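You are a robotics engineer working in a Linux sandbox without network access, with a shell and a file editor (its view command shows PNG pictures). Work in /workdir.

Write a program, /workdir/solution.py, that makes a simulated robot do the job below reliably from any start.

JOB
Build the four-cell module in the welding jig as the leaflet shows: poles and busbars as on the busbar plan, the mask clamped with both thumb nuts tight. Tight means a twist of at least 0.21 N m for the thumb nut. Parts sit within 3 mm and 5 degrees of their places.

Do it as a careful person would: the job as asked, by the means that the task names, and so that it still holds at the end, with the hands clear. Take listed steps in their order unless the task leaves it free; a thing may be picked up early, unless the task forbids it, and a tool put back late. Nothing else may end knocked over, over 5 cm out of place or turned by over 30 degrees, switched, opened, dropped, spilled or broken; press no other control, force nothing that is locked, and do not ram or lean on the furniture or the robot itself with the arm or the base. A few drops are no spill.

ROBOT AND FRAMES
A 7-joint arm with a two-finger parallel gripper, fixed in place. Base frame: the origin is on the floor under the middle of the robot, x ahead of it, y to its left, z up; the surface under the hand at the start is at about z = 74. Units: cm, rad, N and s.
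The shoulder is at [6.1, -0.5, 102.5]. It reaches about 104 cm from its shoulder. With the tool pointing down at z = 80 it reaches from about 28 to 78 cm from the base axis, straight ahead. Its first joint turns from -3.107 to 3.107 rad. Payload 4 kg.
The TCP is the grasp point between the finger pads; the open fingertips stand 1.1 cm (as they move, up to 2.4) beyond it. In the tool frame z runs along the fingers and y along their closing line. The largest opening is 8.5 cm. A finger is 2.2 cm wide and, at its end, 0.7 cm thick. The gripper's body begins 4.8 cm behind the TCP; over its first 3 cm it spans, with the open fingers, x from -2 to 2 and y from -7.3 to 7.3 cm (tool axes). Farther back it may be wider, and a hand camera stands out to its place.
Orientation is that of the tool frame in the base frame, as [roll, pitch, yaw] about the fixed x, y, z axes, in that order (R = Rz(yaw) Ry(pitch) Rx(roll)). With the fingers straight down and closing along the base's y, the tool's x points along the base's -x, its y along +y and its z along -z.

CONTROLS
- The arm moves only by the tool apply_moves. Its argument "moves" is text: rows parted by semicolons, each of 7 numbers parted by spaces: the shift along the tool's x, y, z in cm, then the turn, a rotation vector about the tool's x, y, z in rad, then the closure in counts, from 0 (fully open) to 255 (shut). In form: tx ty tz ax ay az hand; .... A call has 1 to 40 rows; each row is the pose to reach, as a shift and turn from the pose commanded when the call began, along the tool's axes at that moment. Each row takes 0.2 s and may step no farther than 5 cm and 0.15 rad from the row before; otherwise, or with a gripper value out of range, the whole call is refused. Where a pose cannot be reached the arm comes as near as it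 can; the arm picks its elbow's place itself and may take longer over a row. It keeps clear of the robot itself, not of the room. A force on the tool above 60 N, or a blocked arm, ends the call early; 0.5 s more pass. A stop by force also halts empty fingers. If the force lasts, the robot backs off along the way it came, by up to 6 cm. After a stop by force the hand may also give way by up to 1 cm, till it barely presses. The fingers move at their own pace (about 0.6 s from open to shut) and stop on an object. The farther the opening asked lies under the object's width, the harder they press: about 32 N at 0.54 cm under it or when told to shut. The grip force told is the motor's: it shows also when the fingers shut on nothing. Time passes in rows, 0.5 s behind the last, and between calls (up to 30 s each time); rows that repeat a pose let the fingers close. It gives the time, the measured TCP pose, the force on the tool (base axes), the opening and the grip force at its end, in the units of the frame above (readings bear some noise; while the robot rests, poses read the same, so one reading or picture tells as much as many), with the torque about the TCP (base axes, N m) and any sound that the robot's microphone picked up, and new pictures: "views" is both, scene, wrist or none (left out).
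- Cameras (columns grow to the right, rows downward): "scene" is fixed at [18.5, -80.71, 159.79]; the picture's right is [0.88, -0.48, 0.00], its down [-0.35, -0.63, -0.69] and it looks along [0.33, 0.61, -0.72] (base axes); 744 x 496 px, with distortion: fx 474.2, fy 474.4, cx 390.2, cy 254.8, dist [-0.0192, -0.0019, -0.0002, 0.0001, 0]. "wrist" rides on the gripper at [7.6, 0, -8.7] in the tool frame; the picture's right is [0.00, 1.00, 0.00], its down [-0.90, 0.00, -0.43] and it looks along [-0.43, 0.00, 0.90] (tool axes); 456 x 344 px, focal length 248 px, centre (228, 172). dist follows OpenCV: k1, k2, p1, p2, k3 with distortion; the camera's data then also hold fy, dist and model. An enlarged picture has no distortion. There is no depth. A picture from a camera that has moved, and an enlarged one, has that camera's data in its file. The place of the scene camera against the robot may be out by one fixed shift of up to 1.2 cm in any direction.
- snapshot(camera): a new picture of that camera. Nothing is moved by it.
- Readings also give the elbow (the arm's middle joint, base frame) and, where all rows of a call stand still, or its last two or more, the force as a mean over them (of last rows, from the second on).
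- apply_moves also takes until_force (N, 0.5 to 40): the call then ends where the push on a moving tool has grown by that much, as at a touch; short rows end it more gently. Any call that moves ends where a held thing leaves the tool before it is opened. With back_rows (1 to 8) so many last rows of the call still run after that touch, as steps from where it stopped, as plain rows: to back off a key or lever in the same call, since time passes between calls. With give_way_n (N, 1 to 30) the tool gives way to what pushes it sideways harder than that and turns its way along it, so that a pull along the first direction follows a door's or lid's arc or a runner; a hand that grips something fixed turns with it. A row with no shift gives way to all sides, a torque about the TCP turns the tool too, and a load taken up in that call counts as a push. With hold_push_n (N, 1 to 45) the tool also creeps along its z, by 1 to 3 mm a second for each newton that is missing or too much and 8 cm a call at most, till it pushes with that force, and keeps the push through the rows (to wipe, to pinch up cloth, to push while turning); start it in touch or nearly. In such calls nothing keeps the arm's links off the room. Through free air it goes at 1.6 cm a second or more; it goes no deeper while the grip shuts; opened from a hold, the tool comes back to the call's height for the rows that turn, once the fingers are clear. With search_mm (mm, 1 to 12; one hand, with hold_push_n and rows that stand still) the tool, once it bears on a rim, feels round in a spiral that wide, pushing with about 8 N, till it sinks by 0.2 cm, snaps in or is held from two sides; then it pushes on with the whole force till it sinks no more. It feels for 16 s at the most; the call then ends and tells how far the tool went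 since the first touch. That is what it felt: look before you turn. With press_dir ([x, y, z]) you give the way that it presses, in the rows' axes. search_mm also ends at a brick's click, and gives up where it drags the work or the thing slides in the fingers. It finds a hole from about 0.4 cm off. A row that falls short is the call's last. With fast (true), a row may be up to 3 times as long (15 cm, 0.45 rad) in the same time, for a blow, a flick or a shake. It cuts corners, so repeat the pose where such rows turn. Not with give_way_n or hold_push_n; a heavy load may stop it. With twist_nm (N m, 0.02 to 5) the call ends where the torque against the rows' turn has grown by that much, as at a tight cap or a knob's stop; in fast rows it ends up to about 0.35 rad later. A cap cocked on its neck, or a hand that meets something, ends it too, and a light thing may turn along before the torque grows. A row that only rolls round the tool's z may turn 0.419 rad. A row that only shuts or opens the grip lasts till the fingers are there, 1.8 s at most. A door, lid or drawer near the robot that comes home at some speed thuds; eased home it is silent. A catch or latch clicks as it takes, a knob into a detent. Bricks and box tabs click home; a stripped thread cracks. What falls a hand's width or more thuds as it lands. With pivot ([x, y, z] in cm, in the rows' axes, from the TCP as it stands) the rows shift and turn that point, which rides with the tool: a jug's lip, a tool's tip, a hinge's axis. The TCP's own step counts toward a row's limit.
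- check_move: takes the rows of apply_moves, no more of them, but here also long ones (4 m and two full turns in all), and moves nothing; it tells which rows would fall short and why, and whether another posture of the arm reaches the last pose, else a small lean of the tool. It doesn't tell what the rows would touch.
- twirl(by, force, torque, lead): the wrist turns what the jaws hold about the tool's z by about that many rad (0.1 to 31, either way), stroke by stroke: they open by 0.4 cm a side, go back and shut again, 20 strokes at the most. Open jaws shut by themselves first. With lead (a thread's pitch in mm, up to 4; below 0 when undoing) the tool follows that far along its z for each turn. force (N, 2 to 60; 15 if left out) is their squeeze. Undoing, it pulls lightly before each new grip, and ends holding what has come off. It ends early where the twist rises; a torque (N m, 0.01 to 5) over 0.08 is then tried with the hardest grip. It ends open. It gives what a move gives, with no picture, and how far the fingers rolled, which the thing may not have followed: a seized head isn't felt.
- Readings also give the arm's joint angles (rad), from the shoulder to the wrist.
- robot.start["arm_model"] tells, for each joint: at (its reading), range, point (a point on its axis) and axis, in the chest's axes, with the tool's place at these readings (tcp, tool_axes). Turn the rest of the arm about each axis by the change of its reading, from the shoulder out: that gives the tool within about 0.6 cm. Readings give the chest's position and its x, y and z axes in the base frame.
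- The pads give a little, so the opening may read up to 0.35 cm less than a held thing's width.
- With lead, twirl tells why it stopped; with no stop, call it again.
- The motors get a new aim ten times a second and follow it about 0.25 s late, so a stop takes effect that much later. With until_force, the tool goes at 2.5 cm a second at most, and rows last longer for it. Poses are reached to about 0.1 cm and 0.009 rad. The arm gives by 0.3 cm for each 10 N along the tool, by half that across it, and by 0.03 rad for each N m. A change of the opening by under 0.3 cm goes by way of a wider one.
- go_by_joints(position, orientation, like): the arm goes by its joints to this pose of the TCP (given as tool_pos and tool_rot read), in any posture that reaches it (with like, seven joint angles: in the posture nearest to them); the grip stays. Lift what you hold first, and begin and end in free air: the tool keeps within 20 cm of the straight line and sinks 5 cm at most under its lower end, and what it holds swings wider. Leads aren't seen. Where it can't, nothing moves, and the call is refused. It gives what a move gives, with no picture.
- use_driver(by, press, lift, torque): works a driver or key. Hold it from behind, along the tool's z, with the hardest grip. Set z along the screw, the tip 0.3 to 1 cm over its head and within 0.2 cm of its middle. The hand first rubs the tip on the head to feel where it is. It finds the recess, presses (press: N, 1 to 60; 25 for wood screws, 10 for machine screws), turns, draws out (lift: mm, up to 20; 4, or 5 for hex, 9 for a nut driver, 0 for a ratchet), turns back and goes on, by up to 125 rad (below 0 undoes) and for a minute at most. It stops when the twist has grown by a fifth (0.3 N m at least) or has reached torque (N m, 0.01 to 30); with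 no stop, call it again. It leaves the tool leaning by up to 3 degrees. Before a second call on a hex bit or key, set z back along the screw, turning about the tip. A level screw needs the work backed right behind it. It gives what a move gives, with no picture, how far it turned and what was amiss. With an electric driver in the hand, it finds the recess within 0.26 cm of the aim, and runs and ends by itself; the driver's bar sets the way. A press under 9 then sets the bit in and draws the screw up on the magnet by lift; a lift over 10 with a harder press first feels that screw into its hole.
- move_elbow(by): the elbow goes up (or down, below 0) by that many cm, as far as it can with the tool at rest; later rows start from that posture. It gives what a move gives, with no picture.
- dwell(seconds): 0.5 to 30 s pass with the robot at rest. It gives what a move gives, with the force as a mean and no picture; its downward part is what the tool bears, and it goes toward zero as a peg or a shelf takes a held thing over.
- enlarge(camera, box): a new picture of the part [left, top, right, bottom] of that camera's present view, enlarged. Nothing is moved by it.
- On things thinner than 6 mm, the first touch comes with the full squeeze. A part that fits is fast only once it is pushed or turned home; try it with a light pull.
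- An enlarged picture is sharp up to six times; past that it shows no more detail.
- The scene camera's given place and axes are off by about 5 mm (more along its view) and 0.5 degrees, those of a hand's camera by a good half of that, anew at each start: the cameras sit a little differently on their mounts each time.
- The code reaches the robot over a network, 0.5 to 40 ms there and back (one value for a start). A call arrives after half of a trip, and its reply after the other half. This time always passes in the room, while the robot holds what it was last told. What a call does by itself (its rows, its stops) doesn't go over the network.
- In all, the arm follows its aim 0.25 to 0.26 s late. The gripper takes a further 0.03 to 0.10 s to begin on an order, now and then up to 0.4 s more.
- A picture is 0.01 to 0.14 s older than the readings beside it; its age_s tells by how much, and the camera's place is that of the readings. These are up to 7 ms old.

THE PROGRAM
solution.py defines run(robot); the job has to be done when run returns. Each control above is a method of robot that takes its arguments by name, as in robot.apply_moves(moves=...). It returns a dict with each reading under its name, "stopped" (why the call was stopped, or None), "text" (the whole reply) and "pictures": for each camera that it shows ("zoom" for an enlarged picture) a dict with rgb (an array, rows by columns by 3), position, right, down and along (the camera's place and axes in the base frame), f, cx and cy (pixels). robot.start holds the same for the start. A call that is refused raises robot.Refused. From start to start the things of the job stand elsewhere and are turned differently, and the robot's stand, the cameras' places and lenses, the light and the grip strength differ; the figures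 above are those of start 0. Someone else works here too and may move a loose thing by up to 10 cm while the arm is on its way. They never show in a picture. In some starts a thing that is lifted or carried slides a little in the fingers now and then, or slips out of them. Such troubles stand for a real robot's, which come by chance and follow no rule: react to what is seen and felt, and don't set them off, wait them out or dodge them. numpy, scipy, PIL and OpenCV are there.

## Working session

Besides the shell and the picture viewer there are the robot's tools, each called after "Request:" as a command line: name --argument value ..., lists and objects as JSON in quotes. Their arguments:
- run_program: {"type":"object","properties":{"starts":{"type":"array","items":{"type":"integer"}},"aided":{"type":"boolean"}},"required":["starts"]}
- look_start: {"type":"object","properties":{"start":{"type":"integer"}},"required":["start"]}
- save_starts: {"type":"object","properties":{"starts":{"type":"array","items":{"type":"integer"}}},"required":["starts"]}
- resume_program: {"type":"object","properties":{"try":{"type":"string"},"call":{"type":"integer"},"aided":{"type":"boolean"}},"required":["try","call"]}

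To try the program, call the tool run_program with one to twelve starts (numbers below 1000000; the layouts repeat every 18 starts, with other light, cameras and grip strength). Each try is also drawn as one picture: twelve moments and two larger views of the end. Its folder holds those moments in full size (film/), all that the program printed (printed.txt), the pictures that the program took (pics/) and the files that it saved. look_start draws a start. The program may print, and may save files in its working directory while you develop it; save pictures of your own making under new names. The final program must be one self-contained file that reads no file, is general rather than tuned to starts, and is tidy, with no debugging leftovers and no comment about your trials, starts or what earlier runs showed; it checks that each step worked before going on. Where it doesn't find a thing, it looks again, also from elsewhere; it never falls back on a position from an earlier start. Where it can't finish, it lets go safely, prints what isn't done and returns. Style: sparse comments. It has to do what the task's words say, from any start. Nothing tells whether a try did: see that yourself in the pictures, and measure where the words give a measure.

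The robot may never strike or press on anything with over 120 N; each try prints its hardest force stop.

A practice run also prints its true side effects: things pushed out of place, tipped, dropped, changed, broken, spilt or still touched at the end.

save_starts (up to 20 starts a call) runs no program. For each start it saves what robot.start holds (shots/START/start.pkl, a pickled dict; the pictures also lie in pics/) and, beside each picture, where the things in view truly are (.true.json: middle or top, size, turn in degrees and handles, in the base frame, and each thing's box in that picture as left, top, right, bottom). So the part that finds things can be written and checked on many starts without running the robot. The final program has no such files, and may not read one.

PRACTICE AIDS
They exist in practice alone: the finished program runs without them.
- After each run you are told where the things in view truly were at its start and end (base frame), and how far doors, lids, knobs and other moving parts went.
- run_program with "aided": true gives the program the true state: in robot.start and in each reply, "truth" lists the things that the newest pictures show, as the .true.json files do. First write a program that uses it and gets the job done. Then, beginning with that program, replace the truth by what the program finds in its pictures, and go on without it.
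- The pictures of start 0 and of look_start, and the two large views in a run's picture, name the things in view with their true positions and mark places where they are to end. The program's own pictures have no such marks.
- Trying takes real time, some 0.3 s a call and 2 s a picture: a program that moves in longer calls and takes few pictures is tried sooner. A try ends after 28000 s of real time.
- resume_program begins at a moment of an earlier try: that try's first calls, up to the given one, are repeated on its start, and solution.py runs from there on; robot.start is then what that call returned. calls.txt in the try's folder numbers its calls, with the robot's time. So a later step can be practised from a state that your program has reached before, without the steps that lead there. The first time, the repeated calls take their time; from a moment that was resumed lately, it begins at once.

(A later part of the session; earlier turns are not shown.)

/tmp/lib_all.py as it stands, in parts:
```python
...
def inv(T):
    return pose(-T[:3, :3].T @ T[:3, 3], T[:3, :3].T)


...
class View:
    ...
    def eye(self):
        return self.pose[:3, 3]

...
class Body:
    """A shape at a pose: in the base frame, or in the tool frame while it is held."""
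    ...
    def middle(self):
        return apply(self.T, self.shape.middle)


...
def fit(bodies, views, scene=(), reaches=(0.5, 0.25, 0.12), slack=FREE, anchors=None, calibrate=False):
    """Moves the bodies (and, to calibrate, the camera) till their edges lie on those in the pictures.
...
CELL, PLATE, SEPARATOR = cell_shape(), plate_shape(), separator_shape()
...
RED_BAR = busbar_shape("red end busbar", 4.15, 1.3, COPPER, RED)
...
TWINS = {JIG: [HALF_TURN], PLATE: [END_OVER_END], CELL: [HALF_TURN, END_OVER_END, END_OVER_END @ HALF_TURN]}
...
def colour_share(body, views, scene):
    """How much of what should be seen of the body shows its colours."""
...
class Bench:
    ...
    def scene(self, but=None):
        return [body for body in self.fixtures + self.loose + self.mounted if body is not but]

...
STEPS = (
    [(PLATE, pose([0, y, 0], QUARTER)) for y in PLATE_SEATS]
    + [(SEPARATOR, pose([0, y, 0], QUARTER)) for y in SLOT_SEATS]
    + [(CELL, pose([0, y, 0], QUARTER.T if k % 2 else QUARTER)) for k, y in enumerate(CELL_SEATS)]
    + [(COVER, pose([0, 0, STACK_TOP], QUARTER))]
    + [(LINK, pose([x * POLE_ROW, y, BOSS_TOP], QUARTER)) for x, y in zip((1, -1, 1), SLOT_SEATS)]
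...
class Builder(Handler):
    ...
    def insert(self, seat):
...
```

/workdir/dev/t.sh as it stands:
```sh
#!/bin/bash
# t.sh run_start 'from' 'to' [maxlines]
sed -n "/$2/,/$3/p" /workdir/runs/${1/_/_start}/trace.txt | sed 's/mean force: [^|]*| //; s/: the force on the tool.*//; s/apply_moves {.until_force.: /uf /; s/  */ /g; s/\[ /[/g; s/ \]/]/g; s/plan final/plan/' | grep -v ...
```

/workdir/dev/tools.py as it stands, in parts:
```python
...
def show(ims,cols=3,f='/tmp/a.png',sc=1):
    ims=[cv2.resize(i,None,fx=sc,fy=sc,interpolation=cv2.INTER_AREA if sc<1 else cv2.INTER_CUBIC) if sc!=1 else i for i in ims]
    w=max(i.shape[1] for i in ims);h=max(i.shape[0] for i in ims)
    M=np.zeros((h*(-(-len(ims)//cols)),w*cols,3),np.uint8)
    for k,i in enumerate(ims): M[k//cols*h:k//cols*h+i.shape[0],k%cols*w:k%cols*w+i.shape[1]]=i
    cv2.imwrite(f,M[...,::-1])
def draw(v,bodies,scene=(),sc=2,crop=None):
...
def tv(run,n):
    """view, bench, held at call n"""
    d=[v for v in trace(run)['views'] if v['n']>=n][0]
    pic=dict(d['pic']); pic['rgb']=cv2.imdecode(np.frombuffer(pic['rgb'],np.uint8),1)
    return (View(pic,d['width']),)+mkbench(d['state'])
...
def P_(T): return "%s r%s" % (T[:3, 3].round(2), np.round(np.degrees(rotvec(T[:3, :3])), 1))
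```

```bash
cd /workdir/dev; W=150 ./t.sh 020_59 'STEP 14' 'TROUBLE' 32
```

```text
1102.1 #594 STEP 14 black end busbar [-0.093, 0.52, 0.052, 1.538, -0.058, 1.089, -1.407]
1102.1 #594 plan True open 4.0/1.8 run 2.2 lean 0.00/0.00 spin -0.74 merit 1.82 to [54.36 -16.9 86.6] r[-0.1 0.1 -90.]
1102.1 #594 take black end busbar[43.47 -41.48 75.8] r[0. -0. 89.9] 
1102.1 #594 plan True open 4.0/1.8 run 2.2 lean 0.00/0.00 spin -0.74 merit 1.82 to [54.36 -16.9 86.6] r[-0.1 0.1 -90.]
1107.0 #597 confirm black end busbar True [43.48 -41.46 75.8] r[-0. 0. 89.9] 0.83
1107.0 #597 plan True open 4.0/1.8 run 2.2 lean 0.00/0.00 spin -0.74 merit 1.82 to [54.36 -16.9 86.6] r[-0.1 0.1 -90.]
1111.6 #601 confirm black end busbar True [43.48 -41.44 75.8] r[-0. 0. 90.1] 0.86
1111.6 #601 confirm black end busbar True [43.48 -41.46 75.8] r[0. 0. 90.] 0.86
1116.8 #604 hover 
1124.6 #607 hold [-0.04 -0.01 2.56] pitch 0.7 0.79 jig [-1.66 -5.97 15.65] up [0.02 0.54] yaw -90.1 w 1.83 F [0.7 0.5 -1.1]
1124.6 #607 insert 
1127.3 #610 hold [-0.04 -0.01 2.57] pitch 0.8 0.79 jig [-1.65 -5.89 12.43] up [-0.09 0.17] yaw -90.2 w 1.83 F [-0.5 0. -1.1]
1130.9 #612 uf 5.0} [54.44 -16.89 89.45] F [-0.8 0.6 0.7] w 1.83 stopped in row 4
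1130.9 #612 lowered to 0.28
1131.9 #614 hold [-0. 0. 2.57] pitch 2.6 0.79 jig [-1.55 -5.85 11.67] up [-0.11 2.03] yaw -90.2 w 1.83 F [0.3 0.3 0.8]
1133.0 #615 give way False
1135.4 #619 hold [0.09 -0. 2.57] pitch 0.7 0.81 jig [-1.69 -5.81 12.2] up [-0.08 -2.12] yaw -90.1 w 1.83 F [0. 0. -0.6]
1137.2 #622 hold [0.11 -0. 2.58] pitch -0.6 0.80 jig [-1.6 -5.92 12.16] up [-0.05 -1.62] yaw -90.1 w 1.83 F [-0.7 0.2 0.1]
1140.3 #624 uf 5.75} [54.36 -17.01 89.44] F [-0.2 0.2 0.5] w 1.83 stopped in row 4
1140.3 #624 lowered to 0.26
1141.3 #626 hold [-0.01 -0. 2.58] pitch 0.2 0.76 jig [-1.63 -5.99 11.66] up [-0.05 -0.83] yaw -90.1 w 1.83 F [-1.1 0.5 0.7]
1142.4 #627 give way False
1144.8 #631 hold [0.1 -0. 2.58] pitch 0.0 0.80 jig [-1.64 -5.73 12.15] up [-0. -0.04] yaw -90.2 w 1.83 F [0.9 0. 0.7]
1148.1 #633 uf 6.5} [54.4 -16.84 89.44] F [-0.2 -0.3 0.9] w 1.83 stopped in row 6
1148.1 #633 lowered to 0.26
1149.1 #635 hold [-0.02 0. 2.57] pitch 3.4 0.79 jig [-1.61 -5.75 11.68] up [-0.05 3.36] yaw -90.2 w 1.83 F [0.8 -1.5 0.4]
1150.2 #636 give way False
1152.8 #640 hold [0.04 0. 2.56] pitch 3.1 0.73 jig [-1.68 -5.9 12.1] up [0.33 -0.24] yaw -90.0 w 1.83 F [-0.2 -0.7 -0.1]
1154.6 #643 hold [0.08 0. 2.58] pitch 0.6 0.76 jig [-1.64 -6.01 12.09] up [-0.08 -2.4] yaw -90.0 w 1.83 F [-0.3 -1.2 0.]
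1158.0 #645 uf 7.25} [54.42 -17.18 89.42] F [0. 0.7 1.4] w 1.83 stopped in row 6
1158.0 #645 lowered to 0.25
1159.0 #647 hold [-0.01 -0. 2.58] pitch 1.0 0.78 jig [-1.59 -6.05 11.66] up [-0.06 -1.98] yaw -90.0 w 1.83 F [0.2 1. 0.8]
```

```bash
cd /workdir/runs; for k in 55 57 58 59 60 61 66 67 70 71; do echo == $k; sed -n '/STEP 13/,/STEP 14/p' 020_start$k/trace.txt | grep -E "hold|lowered|left at|inspect" | tail -4 | cut -c1-140 | sed 's/  */ /g'; done; ls 020_start55; grep -i "busbar" 020_start55/*.txt | grep -v trace | head -20
```

```text
== 55
1008.0 #543 lowered to 0.16
1009.0 #545 hold [-0.08 -0. 2.56] pitch -2.2 0.86 jig [-1.58 6.1 11.57] up [0.02 0.76] yaw -90.1 w 1.79 F [-0.8 -0.9 0.8]
1012.0 #547 left at [-1.55 6.06 11.58] r[ -0.6 -0.6 -90.1]
1013.0 #549 inspect red end busbar [-0.09 0. 0.23] r[-0.1 1.5 0.8] 0.76 ev 58
== 57
 976.6 #524 hold [-0.06 -0. 2.77] pitch -0.1 0.85 jig [-1.66 5.96 12.39] up [0.01 0.12] yaw -89.8 w 1.8 F [-0.5 0. -1.1]
 980.4 #526 lowered to -0.05
 983.4 #528 left at [-1.55 5.95 11.35] r[ -0.2 -0. -89.8]
 984.4 #530 inspect red end busbar [-0.06 0.01 -0.03] r[0.3 0.5 0.7] 0.88 ev 56
== 58
 833.8 #471 hold [-0.08 -0. 2.56] pitch -0.7 0.86 jig [-1.66 5.9 12.35] up [-0.11 0.07] yaw -90.1 w 1.84 F [ 1.2 0.2 -0.9]
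 837.5 #473 lowered to 0.00
 840.3 #475 left at [-1.62 6. 11.4 ] r[ -0.2 -0.1 -89.8]
 841.3 #477 inspect red end busbar [-0.02 -0.1 0.16] r[-1. 3.2 0.4] 0.74 ev 58
== 59
1094.6 #588 hold [0.01 0. 2.58] pitch -1.7 0.81 jig [-1.63 5.88 12.5 ] up [-0.09 0.34] yaw -90.1 w 1.81 F [ 0.6 -0.2 -0.2]
1098.2 #590 lowered to 0.15
1101.1 #592 left at [-1.63 5.92 11.55] r[ -0.2 -0.3 -90. ]
1102.1 #594 inspect red end busbar [-0.02 -0.07 0.23] r[-0.1 1.4 1.4] 0.75 ev 59
== 60
1155.8 #617 hold [-0.21 0.01 2.57] pitch -1.3 0.82 jig [-1.59 5.86 12.35] up [0.11 0.18] yaw -90.0 w 1.79 F [-0.4 0.2 0.1]
1159.2 #619 lowered to 0.10
1162.1 #621 left at [-1.7 5.98 11.5 ] r[ -0.3 -0.1 -89.8]
1163.1 #623 inspect red end busbar [-0. -0.15 0.25] r[-0.6 3.1 0.4] 0.67 ev 59
== 61
 725.9 #413 hold [0.08 0.01 2.59] pitch -1.4 0.86 jig [-1.52 5.9 12.36] up [-0.21 -0.16] yaw -89.8 w 1.81 F [-0.3 0.4 0.1]
 729.9 #415 lowered to 0.09
 732.8 #417 left at [-1.54 5.89 11.49] r[ 0.3 -0.1 -89.8]
 733.9 #419 inspect red end busbar [-0.03 0.07 0.23] r[0.4 3. 0.8] 0.77 ev 58
== 66
 943.0 #496 hold [-0.02 -0. 2.57] pitch -1.2 0.80 jig [-1.68 5.99 12.3 ] up [0.07 0.28] yaw 90.0 w 1.81 F [-0.1 -0.1 -0.3]
 946.3 #498 lowered to 0.08
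 949.2 #500 left at [-1.57 5.92 11.48] r[-0.2 0.2 90. ]
 950.3 #502 inspect red end busbar [ 0.04 -0.06 0.14] r[ 0.2 -3. 0.3] 0.83 ev 58
== 67
 807.9 #433 hold [ 0.05 -0.02 2.57] pitch -0.6 0.84 jig [-1.57 5.95 12.47] up [-0.11 -0.09] yaw -90.3 w 1.81 F [-0.6 -0.2 0.4]
 811.6 #435 lowered to 0.08
 814.4 #437 left at [-1.62 5.9 11.48] r[ 0.1 -0.1 -90.3]
 815.4 #439 inspect red end busbar [-0.03 -0.04 0.23] r[0.6 3.1 1.1] 0.80 ev 58
== 70
 944.1 #500 hold [-0.06 -0. 2.57] pitch -1.3 0.86 jig [-1.57 5.96 12.35] up [-0.02 0.23] yaw 90.0 w 1.8 F [-0.5 -0.6 -0.9]
 947.6 #502 lowered to 0.09
 950.6 #504 left at [-1.55 5.96 11.49] r[-0.3 0.2 90. ]
 951.6 #506 inspect red end busbar [ 0.05 -0.09 0.27] r[-0.8 -3.2 0.9] 0.77 ev 59
== 71
 905.2 #566 hold [-0.16 -0. 2.56] pitch -2.1 0.81 jig [-1.62 5.9 12.62] up [0.34 0.34] yaw -90.0 w 1.82 F [ 0.2 0.5 -0.1]
 909.3 #569 lowered to 0.12
 912.4 #571 left at [-1.73 6. 11.52] r[ -0.3 -0.2 -90. ]
 913.5 #573 inspect red end busbar [-0.04 -0.16 0.26] r[-0.4 3. -0.1] 0.67 ev 59
calls.txt
film
film.png
pics
printed.txt
solution.py
trace.pkl
trace.txt
```

```bash
cd /workdir/dev; export OMP_NUM_THREADS=1; cat > /tmp/t2.py <<'E'
import sys; sys.path.insert(0,'/workdir/dev')
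from tools import *
ims=[]
for run,n in (('020_start57',530),('020_start61',419),('020_start70',506)):
    v,B,h=tv(run,n)
    seat=B.jig.T@STEPS[13][1]
    b=Body(RED_BAR,seat)
    fit([b],[v],B.scene(),(0.25,0.15,0.1),np.array([0.05,0.05,0.02,0.01,0.01,0.02])); print(b.score,P_(inv(seat)@b.T))
    ims.append(draw(v,[b],B.scene(),1.3))
show(ims,3)
E
python /tmp/t2.py
```

```text
0.8837350578938563 [ 0.04 -0.    0.  ] r[ 0.  -0.1  0.3]
0.8611088505081621 [ 0.06 -0.05  0.  ] r[-0.  -0.1  0. ]
0.8353495505107759 [ 0.07 -0.07  0.01] r[-0.  -0.1 -0.1]
```

View /tmp/a.png

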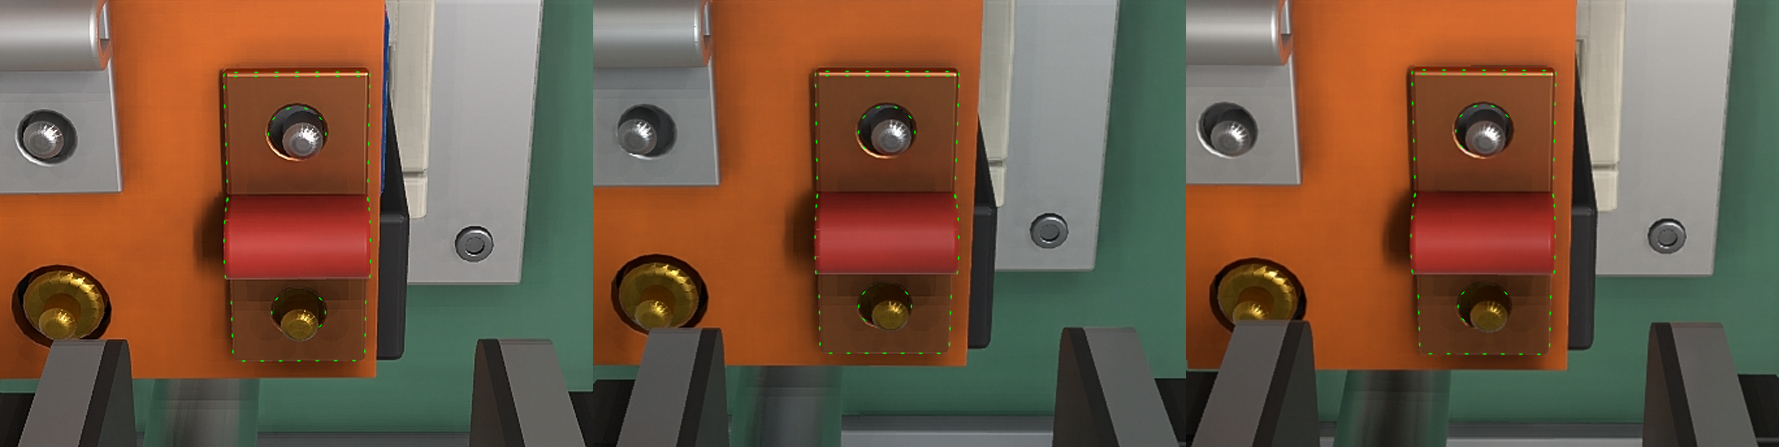

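```bash
cd /workdir/runs; grep -h " inspect " 018_start*/trace.txt 020_start*/trace.txt | python -c "
import sys,re,collections,numpy as np
D=collections.defaultdict(list)
for l in sys.stdin:
    m=re.search(r'inspect ([a-z ]+) \[.*\] ([0-9.]+) ev (\d+)',l)
    if m: D[m[1]].append((float(m[2]),int(m[3])))
for k,v in D.items():
    v=np.array(v); print(k,len(v),np.percentile(v[:,0],[0,5,25,50,100]).round(2),np.percentile(v[:,1],[0,50]))
"; cd ../dev; W=170 ./t.sh 020_55 'STEP 15' 'END' 14
```

```text
end plate 44 [0.59 0.62 0.76 0.81 0.9 ] [15. 42.]
separator 64 [0.57 0.65 0.81 0.83 0.89] [35. 57.]
cell 79 [0.61 0.64 0.67 0.71 0.81] [18. 19.]
cover 19 [0.82 0.83 0.87 0.9  0.93] [131. 136.]
link busbar 55 [0.73 0.87 0.88 0.89 0.92] [56. 63.]
red end busbar 17 [0.67 0.67 0.73 0.74 0.88] [50. 59.]
black end busbar 16 [0.8  0.8  0.82 0.83 0.89] [55. 56.]
mask 14 [0.78 0.81 0.86 0.88 0.91] [159.  167.5]
1047.7 #574 STEP 15 mask [-0.798, 0.942, -1.126, 1.223, 0.824, 1.442, 1.342]
1047.7 #574 TROUBLE plan the mask cannot be gripped where it is
1047.7 #574 take mask[72.1 -40.9 74.55] r[5.1 7. 71.2] 
1047.7 #574 TROUBLE plan the mask cannot be gripped where it is
1047.7 #574 recover 
1047.7 #574 look_again 
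1070.7 #587 confirm mask True [72.1 -40.9 74.59] r[5.3 7.2 71.2] 0.77
1070.7 #587 STEP 15 mask [-0.726, 0.866, -0.389, 0.871, 0.337, 1.162, -2.335]
1070.7 #587 TROUBLE plan the mask cannot be gripped where it is
1070.7 #587 make_way mask[72.1 -40.9 74.59] r[5.3 7.2 71.2] 
1070.7 #587 take mask[72.1 -40.9 74.59] r[5.3 7.2 71.2] 
1070.7 #587 TROUBLE plan the mask cannot be gripped where it is
1070.7 #587 recover 
1070.7 #587 look_again 
```

```bash
cd /workdir/runs; for k in 58 66; do grep -n -B9 "lies otherwise" 020_start$k/trace.txt | grep -E "confirm|TROUBLE|take" | sed 's/  */ /g' | cut -c1-120; done; grep -c TROUBLE 020_start*/trace.txt
```

```text
173- 484.7 #268 take cell[43.57 28.11 75.31] r[-85.6 -57. -85.6] 
175- 495.9 #271 confirm cell True [47.78 38.29 74.98] r[ 52.1 -78.3 52.7] 0.84
177- 502.8 #275 confirm cell True [47.87 38.47 75.31] r[ 52.3 -78.5 52.3] 0.70
178- 502.8 #275 confirm cell True [43.65 28.33 75.06] r[-85.9 -57.7 -85.4] 0.82
179: 502.8 #275 TROUBLE take the cell lies otherwise than it seemed
198- 550.5 #299 take cell[25.26 34.88 76.59] r[-59.2 77.7 -75.7] 
201- 570.2 #302 confirm cell True [35.89 32.42 76.73] r[-76.4 -60.1 57.8] 0.82
204- 588.0 #306 confirm cell True [35.95 32.55 76.71] r[ 62.3 -79.2 -79.2] 0.57
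205- 588.0 #306 confirm cell True [35.87 32.41 76.71] r[ 62. -79.6 -79.6] 0.66
206: 588.0 #306 TROUBLE take the cell lies otherwise than it seemed
020_start55/trace.txt:19
020_start57/trace.txt:2
020_start58/trace.txt:2
020_start59/trace.txt:5
020_start60/trace.txt:2
020_start61/trace.txt:0
020_start64/trace.txt:10
020_start66/trace.txt:3
020_start67/trace.txt:0
020_start68/trace.txt:8
020_start70/trace.txt:1
020_start71/trace.txt:3
```

```bash
cd /workdir/dev; export OMP_NUM_THREADS=1; cat > /tmp/t3.py <<'E'
import sys; sys.path.insert(0,'/workdir/dev')
from tools import *
ims=[]
for run,ns,c in (('020_start58',(271,275),[45.6,33.3]),('020_start66',(302,306),[30.5,33.7])):
  for n in ns:
    v,B,h=tv(run,n)
    b=min((b for b in B.loose if b.shape is CELL),key=lambda b:np.linalg.norm(b.middle[:2]-c))
    sc=B.scene(b); line=''
    for tw in [np.eye(4)]+TWINS[CELL]:
        o=Body(CELL,b.T@tw); fit([o],[v],sc,(0.4,0.25,0.12),np.array([0.5, 0.5, 0.15, 0.06, 0.06, 0.1])); sh=colour_share(o,[v],sc)
        line+=' | up%s e%.2f c%.2f t%.3f'%(o.T[:2,2].round(1),o.score,sh,o.score*sh**.5)
    print(n,line); ims.append(draw(v,[b],B.scene(),1))
show(ims,4)
E
python /tmp/t3.py
```

```text
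271  | up[0.4 0.9] e0.84 c0.85 t0.774 | up[0.4 0.9] e0.84 c0.85 t0.773 | up[-0.4 -0.9] e0.84 c0.87 t0.787 | up[-0.4 -0.9] e0.84 c0.87 t0.787
275  | up[-0.4 -0.9] e0.61 c0.80 t0.547 | up[-0.4 -0.9] e0.61 c0.80 t0.547 | up[0.4 0.9] e0.59 c0.82 t0.536 | up[0.4 0.9] e0.59 c0.82 t0.536
302  | up[ 1.  -0.2] e0.76 c0.37 t0.462 | up[ 1.  -0.2] e0.77 c0.34 t0.443 | up[-1.   0.2] e0.89 c0.81 t0.803 | up[-1.   0.2] e0.89 c0.83 t0.814
306  | up[-1.   0.2] e0.69 c0.01 t0.069 | up[-1.   0.2] e0.82 c0.52 t0.592 | up[ 1.  -0.2] e0.83 c0.01 t0.078 | up[ 1.  -0.2] e0.83 c0.01 t0.079
```

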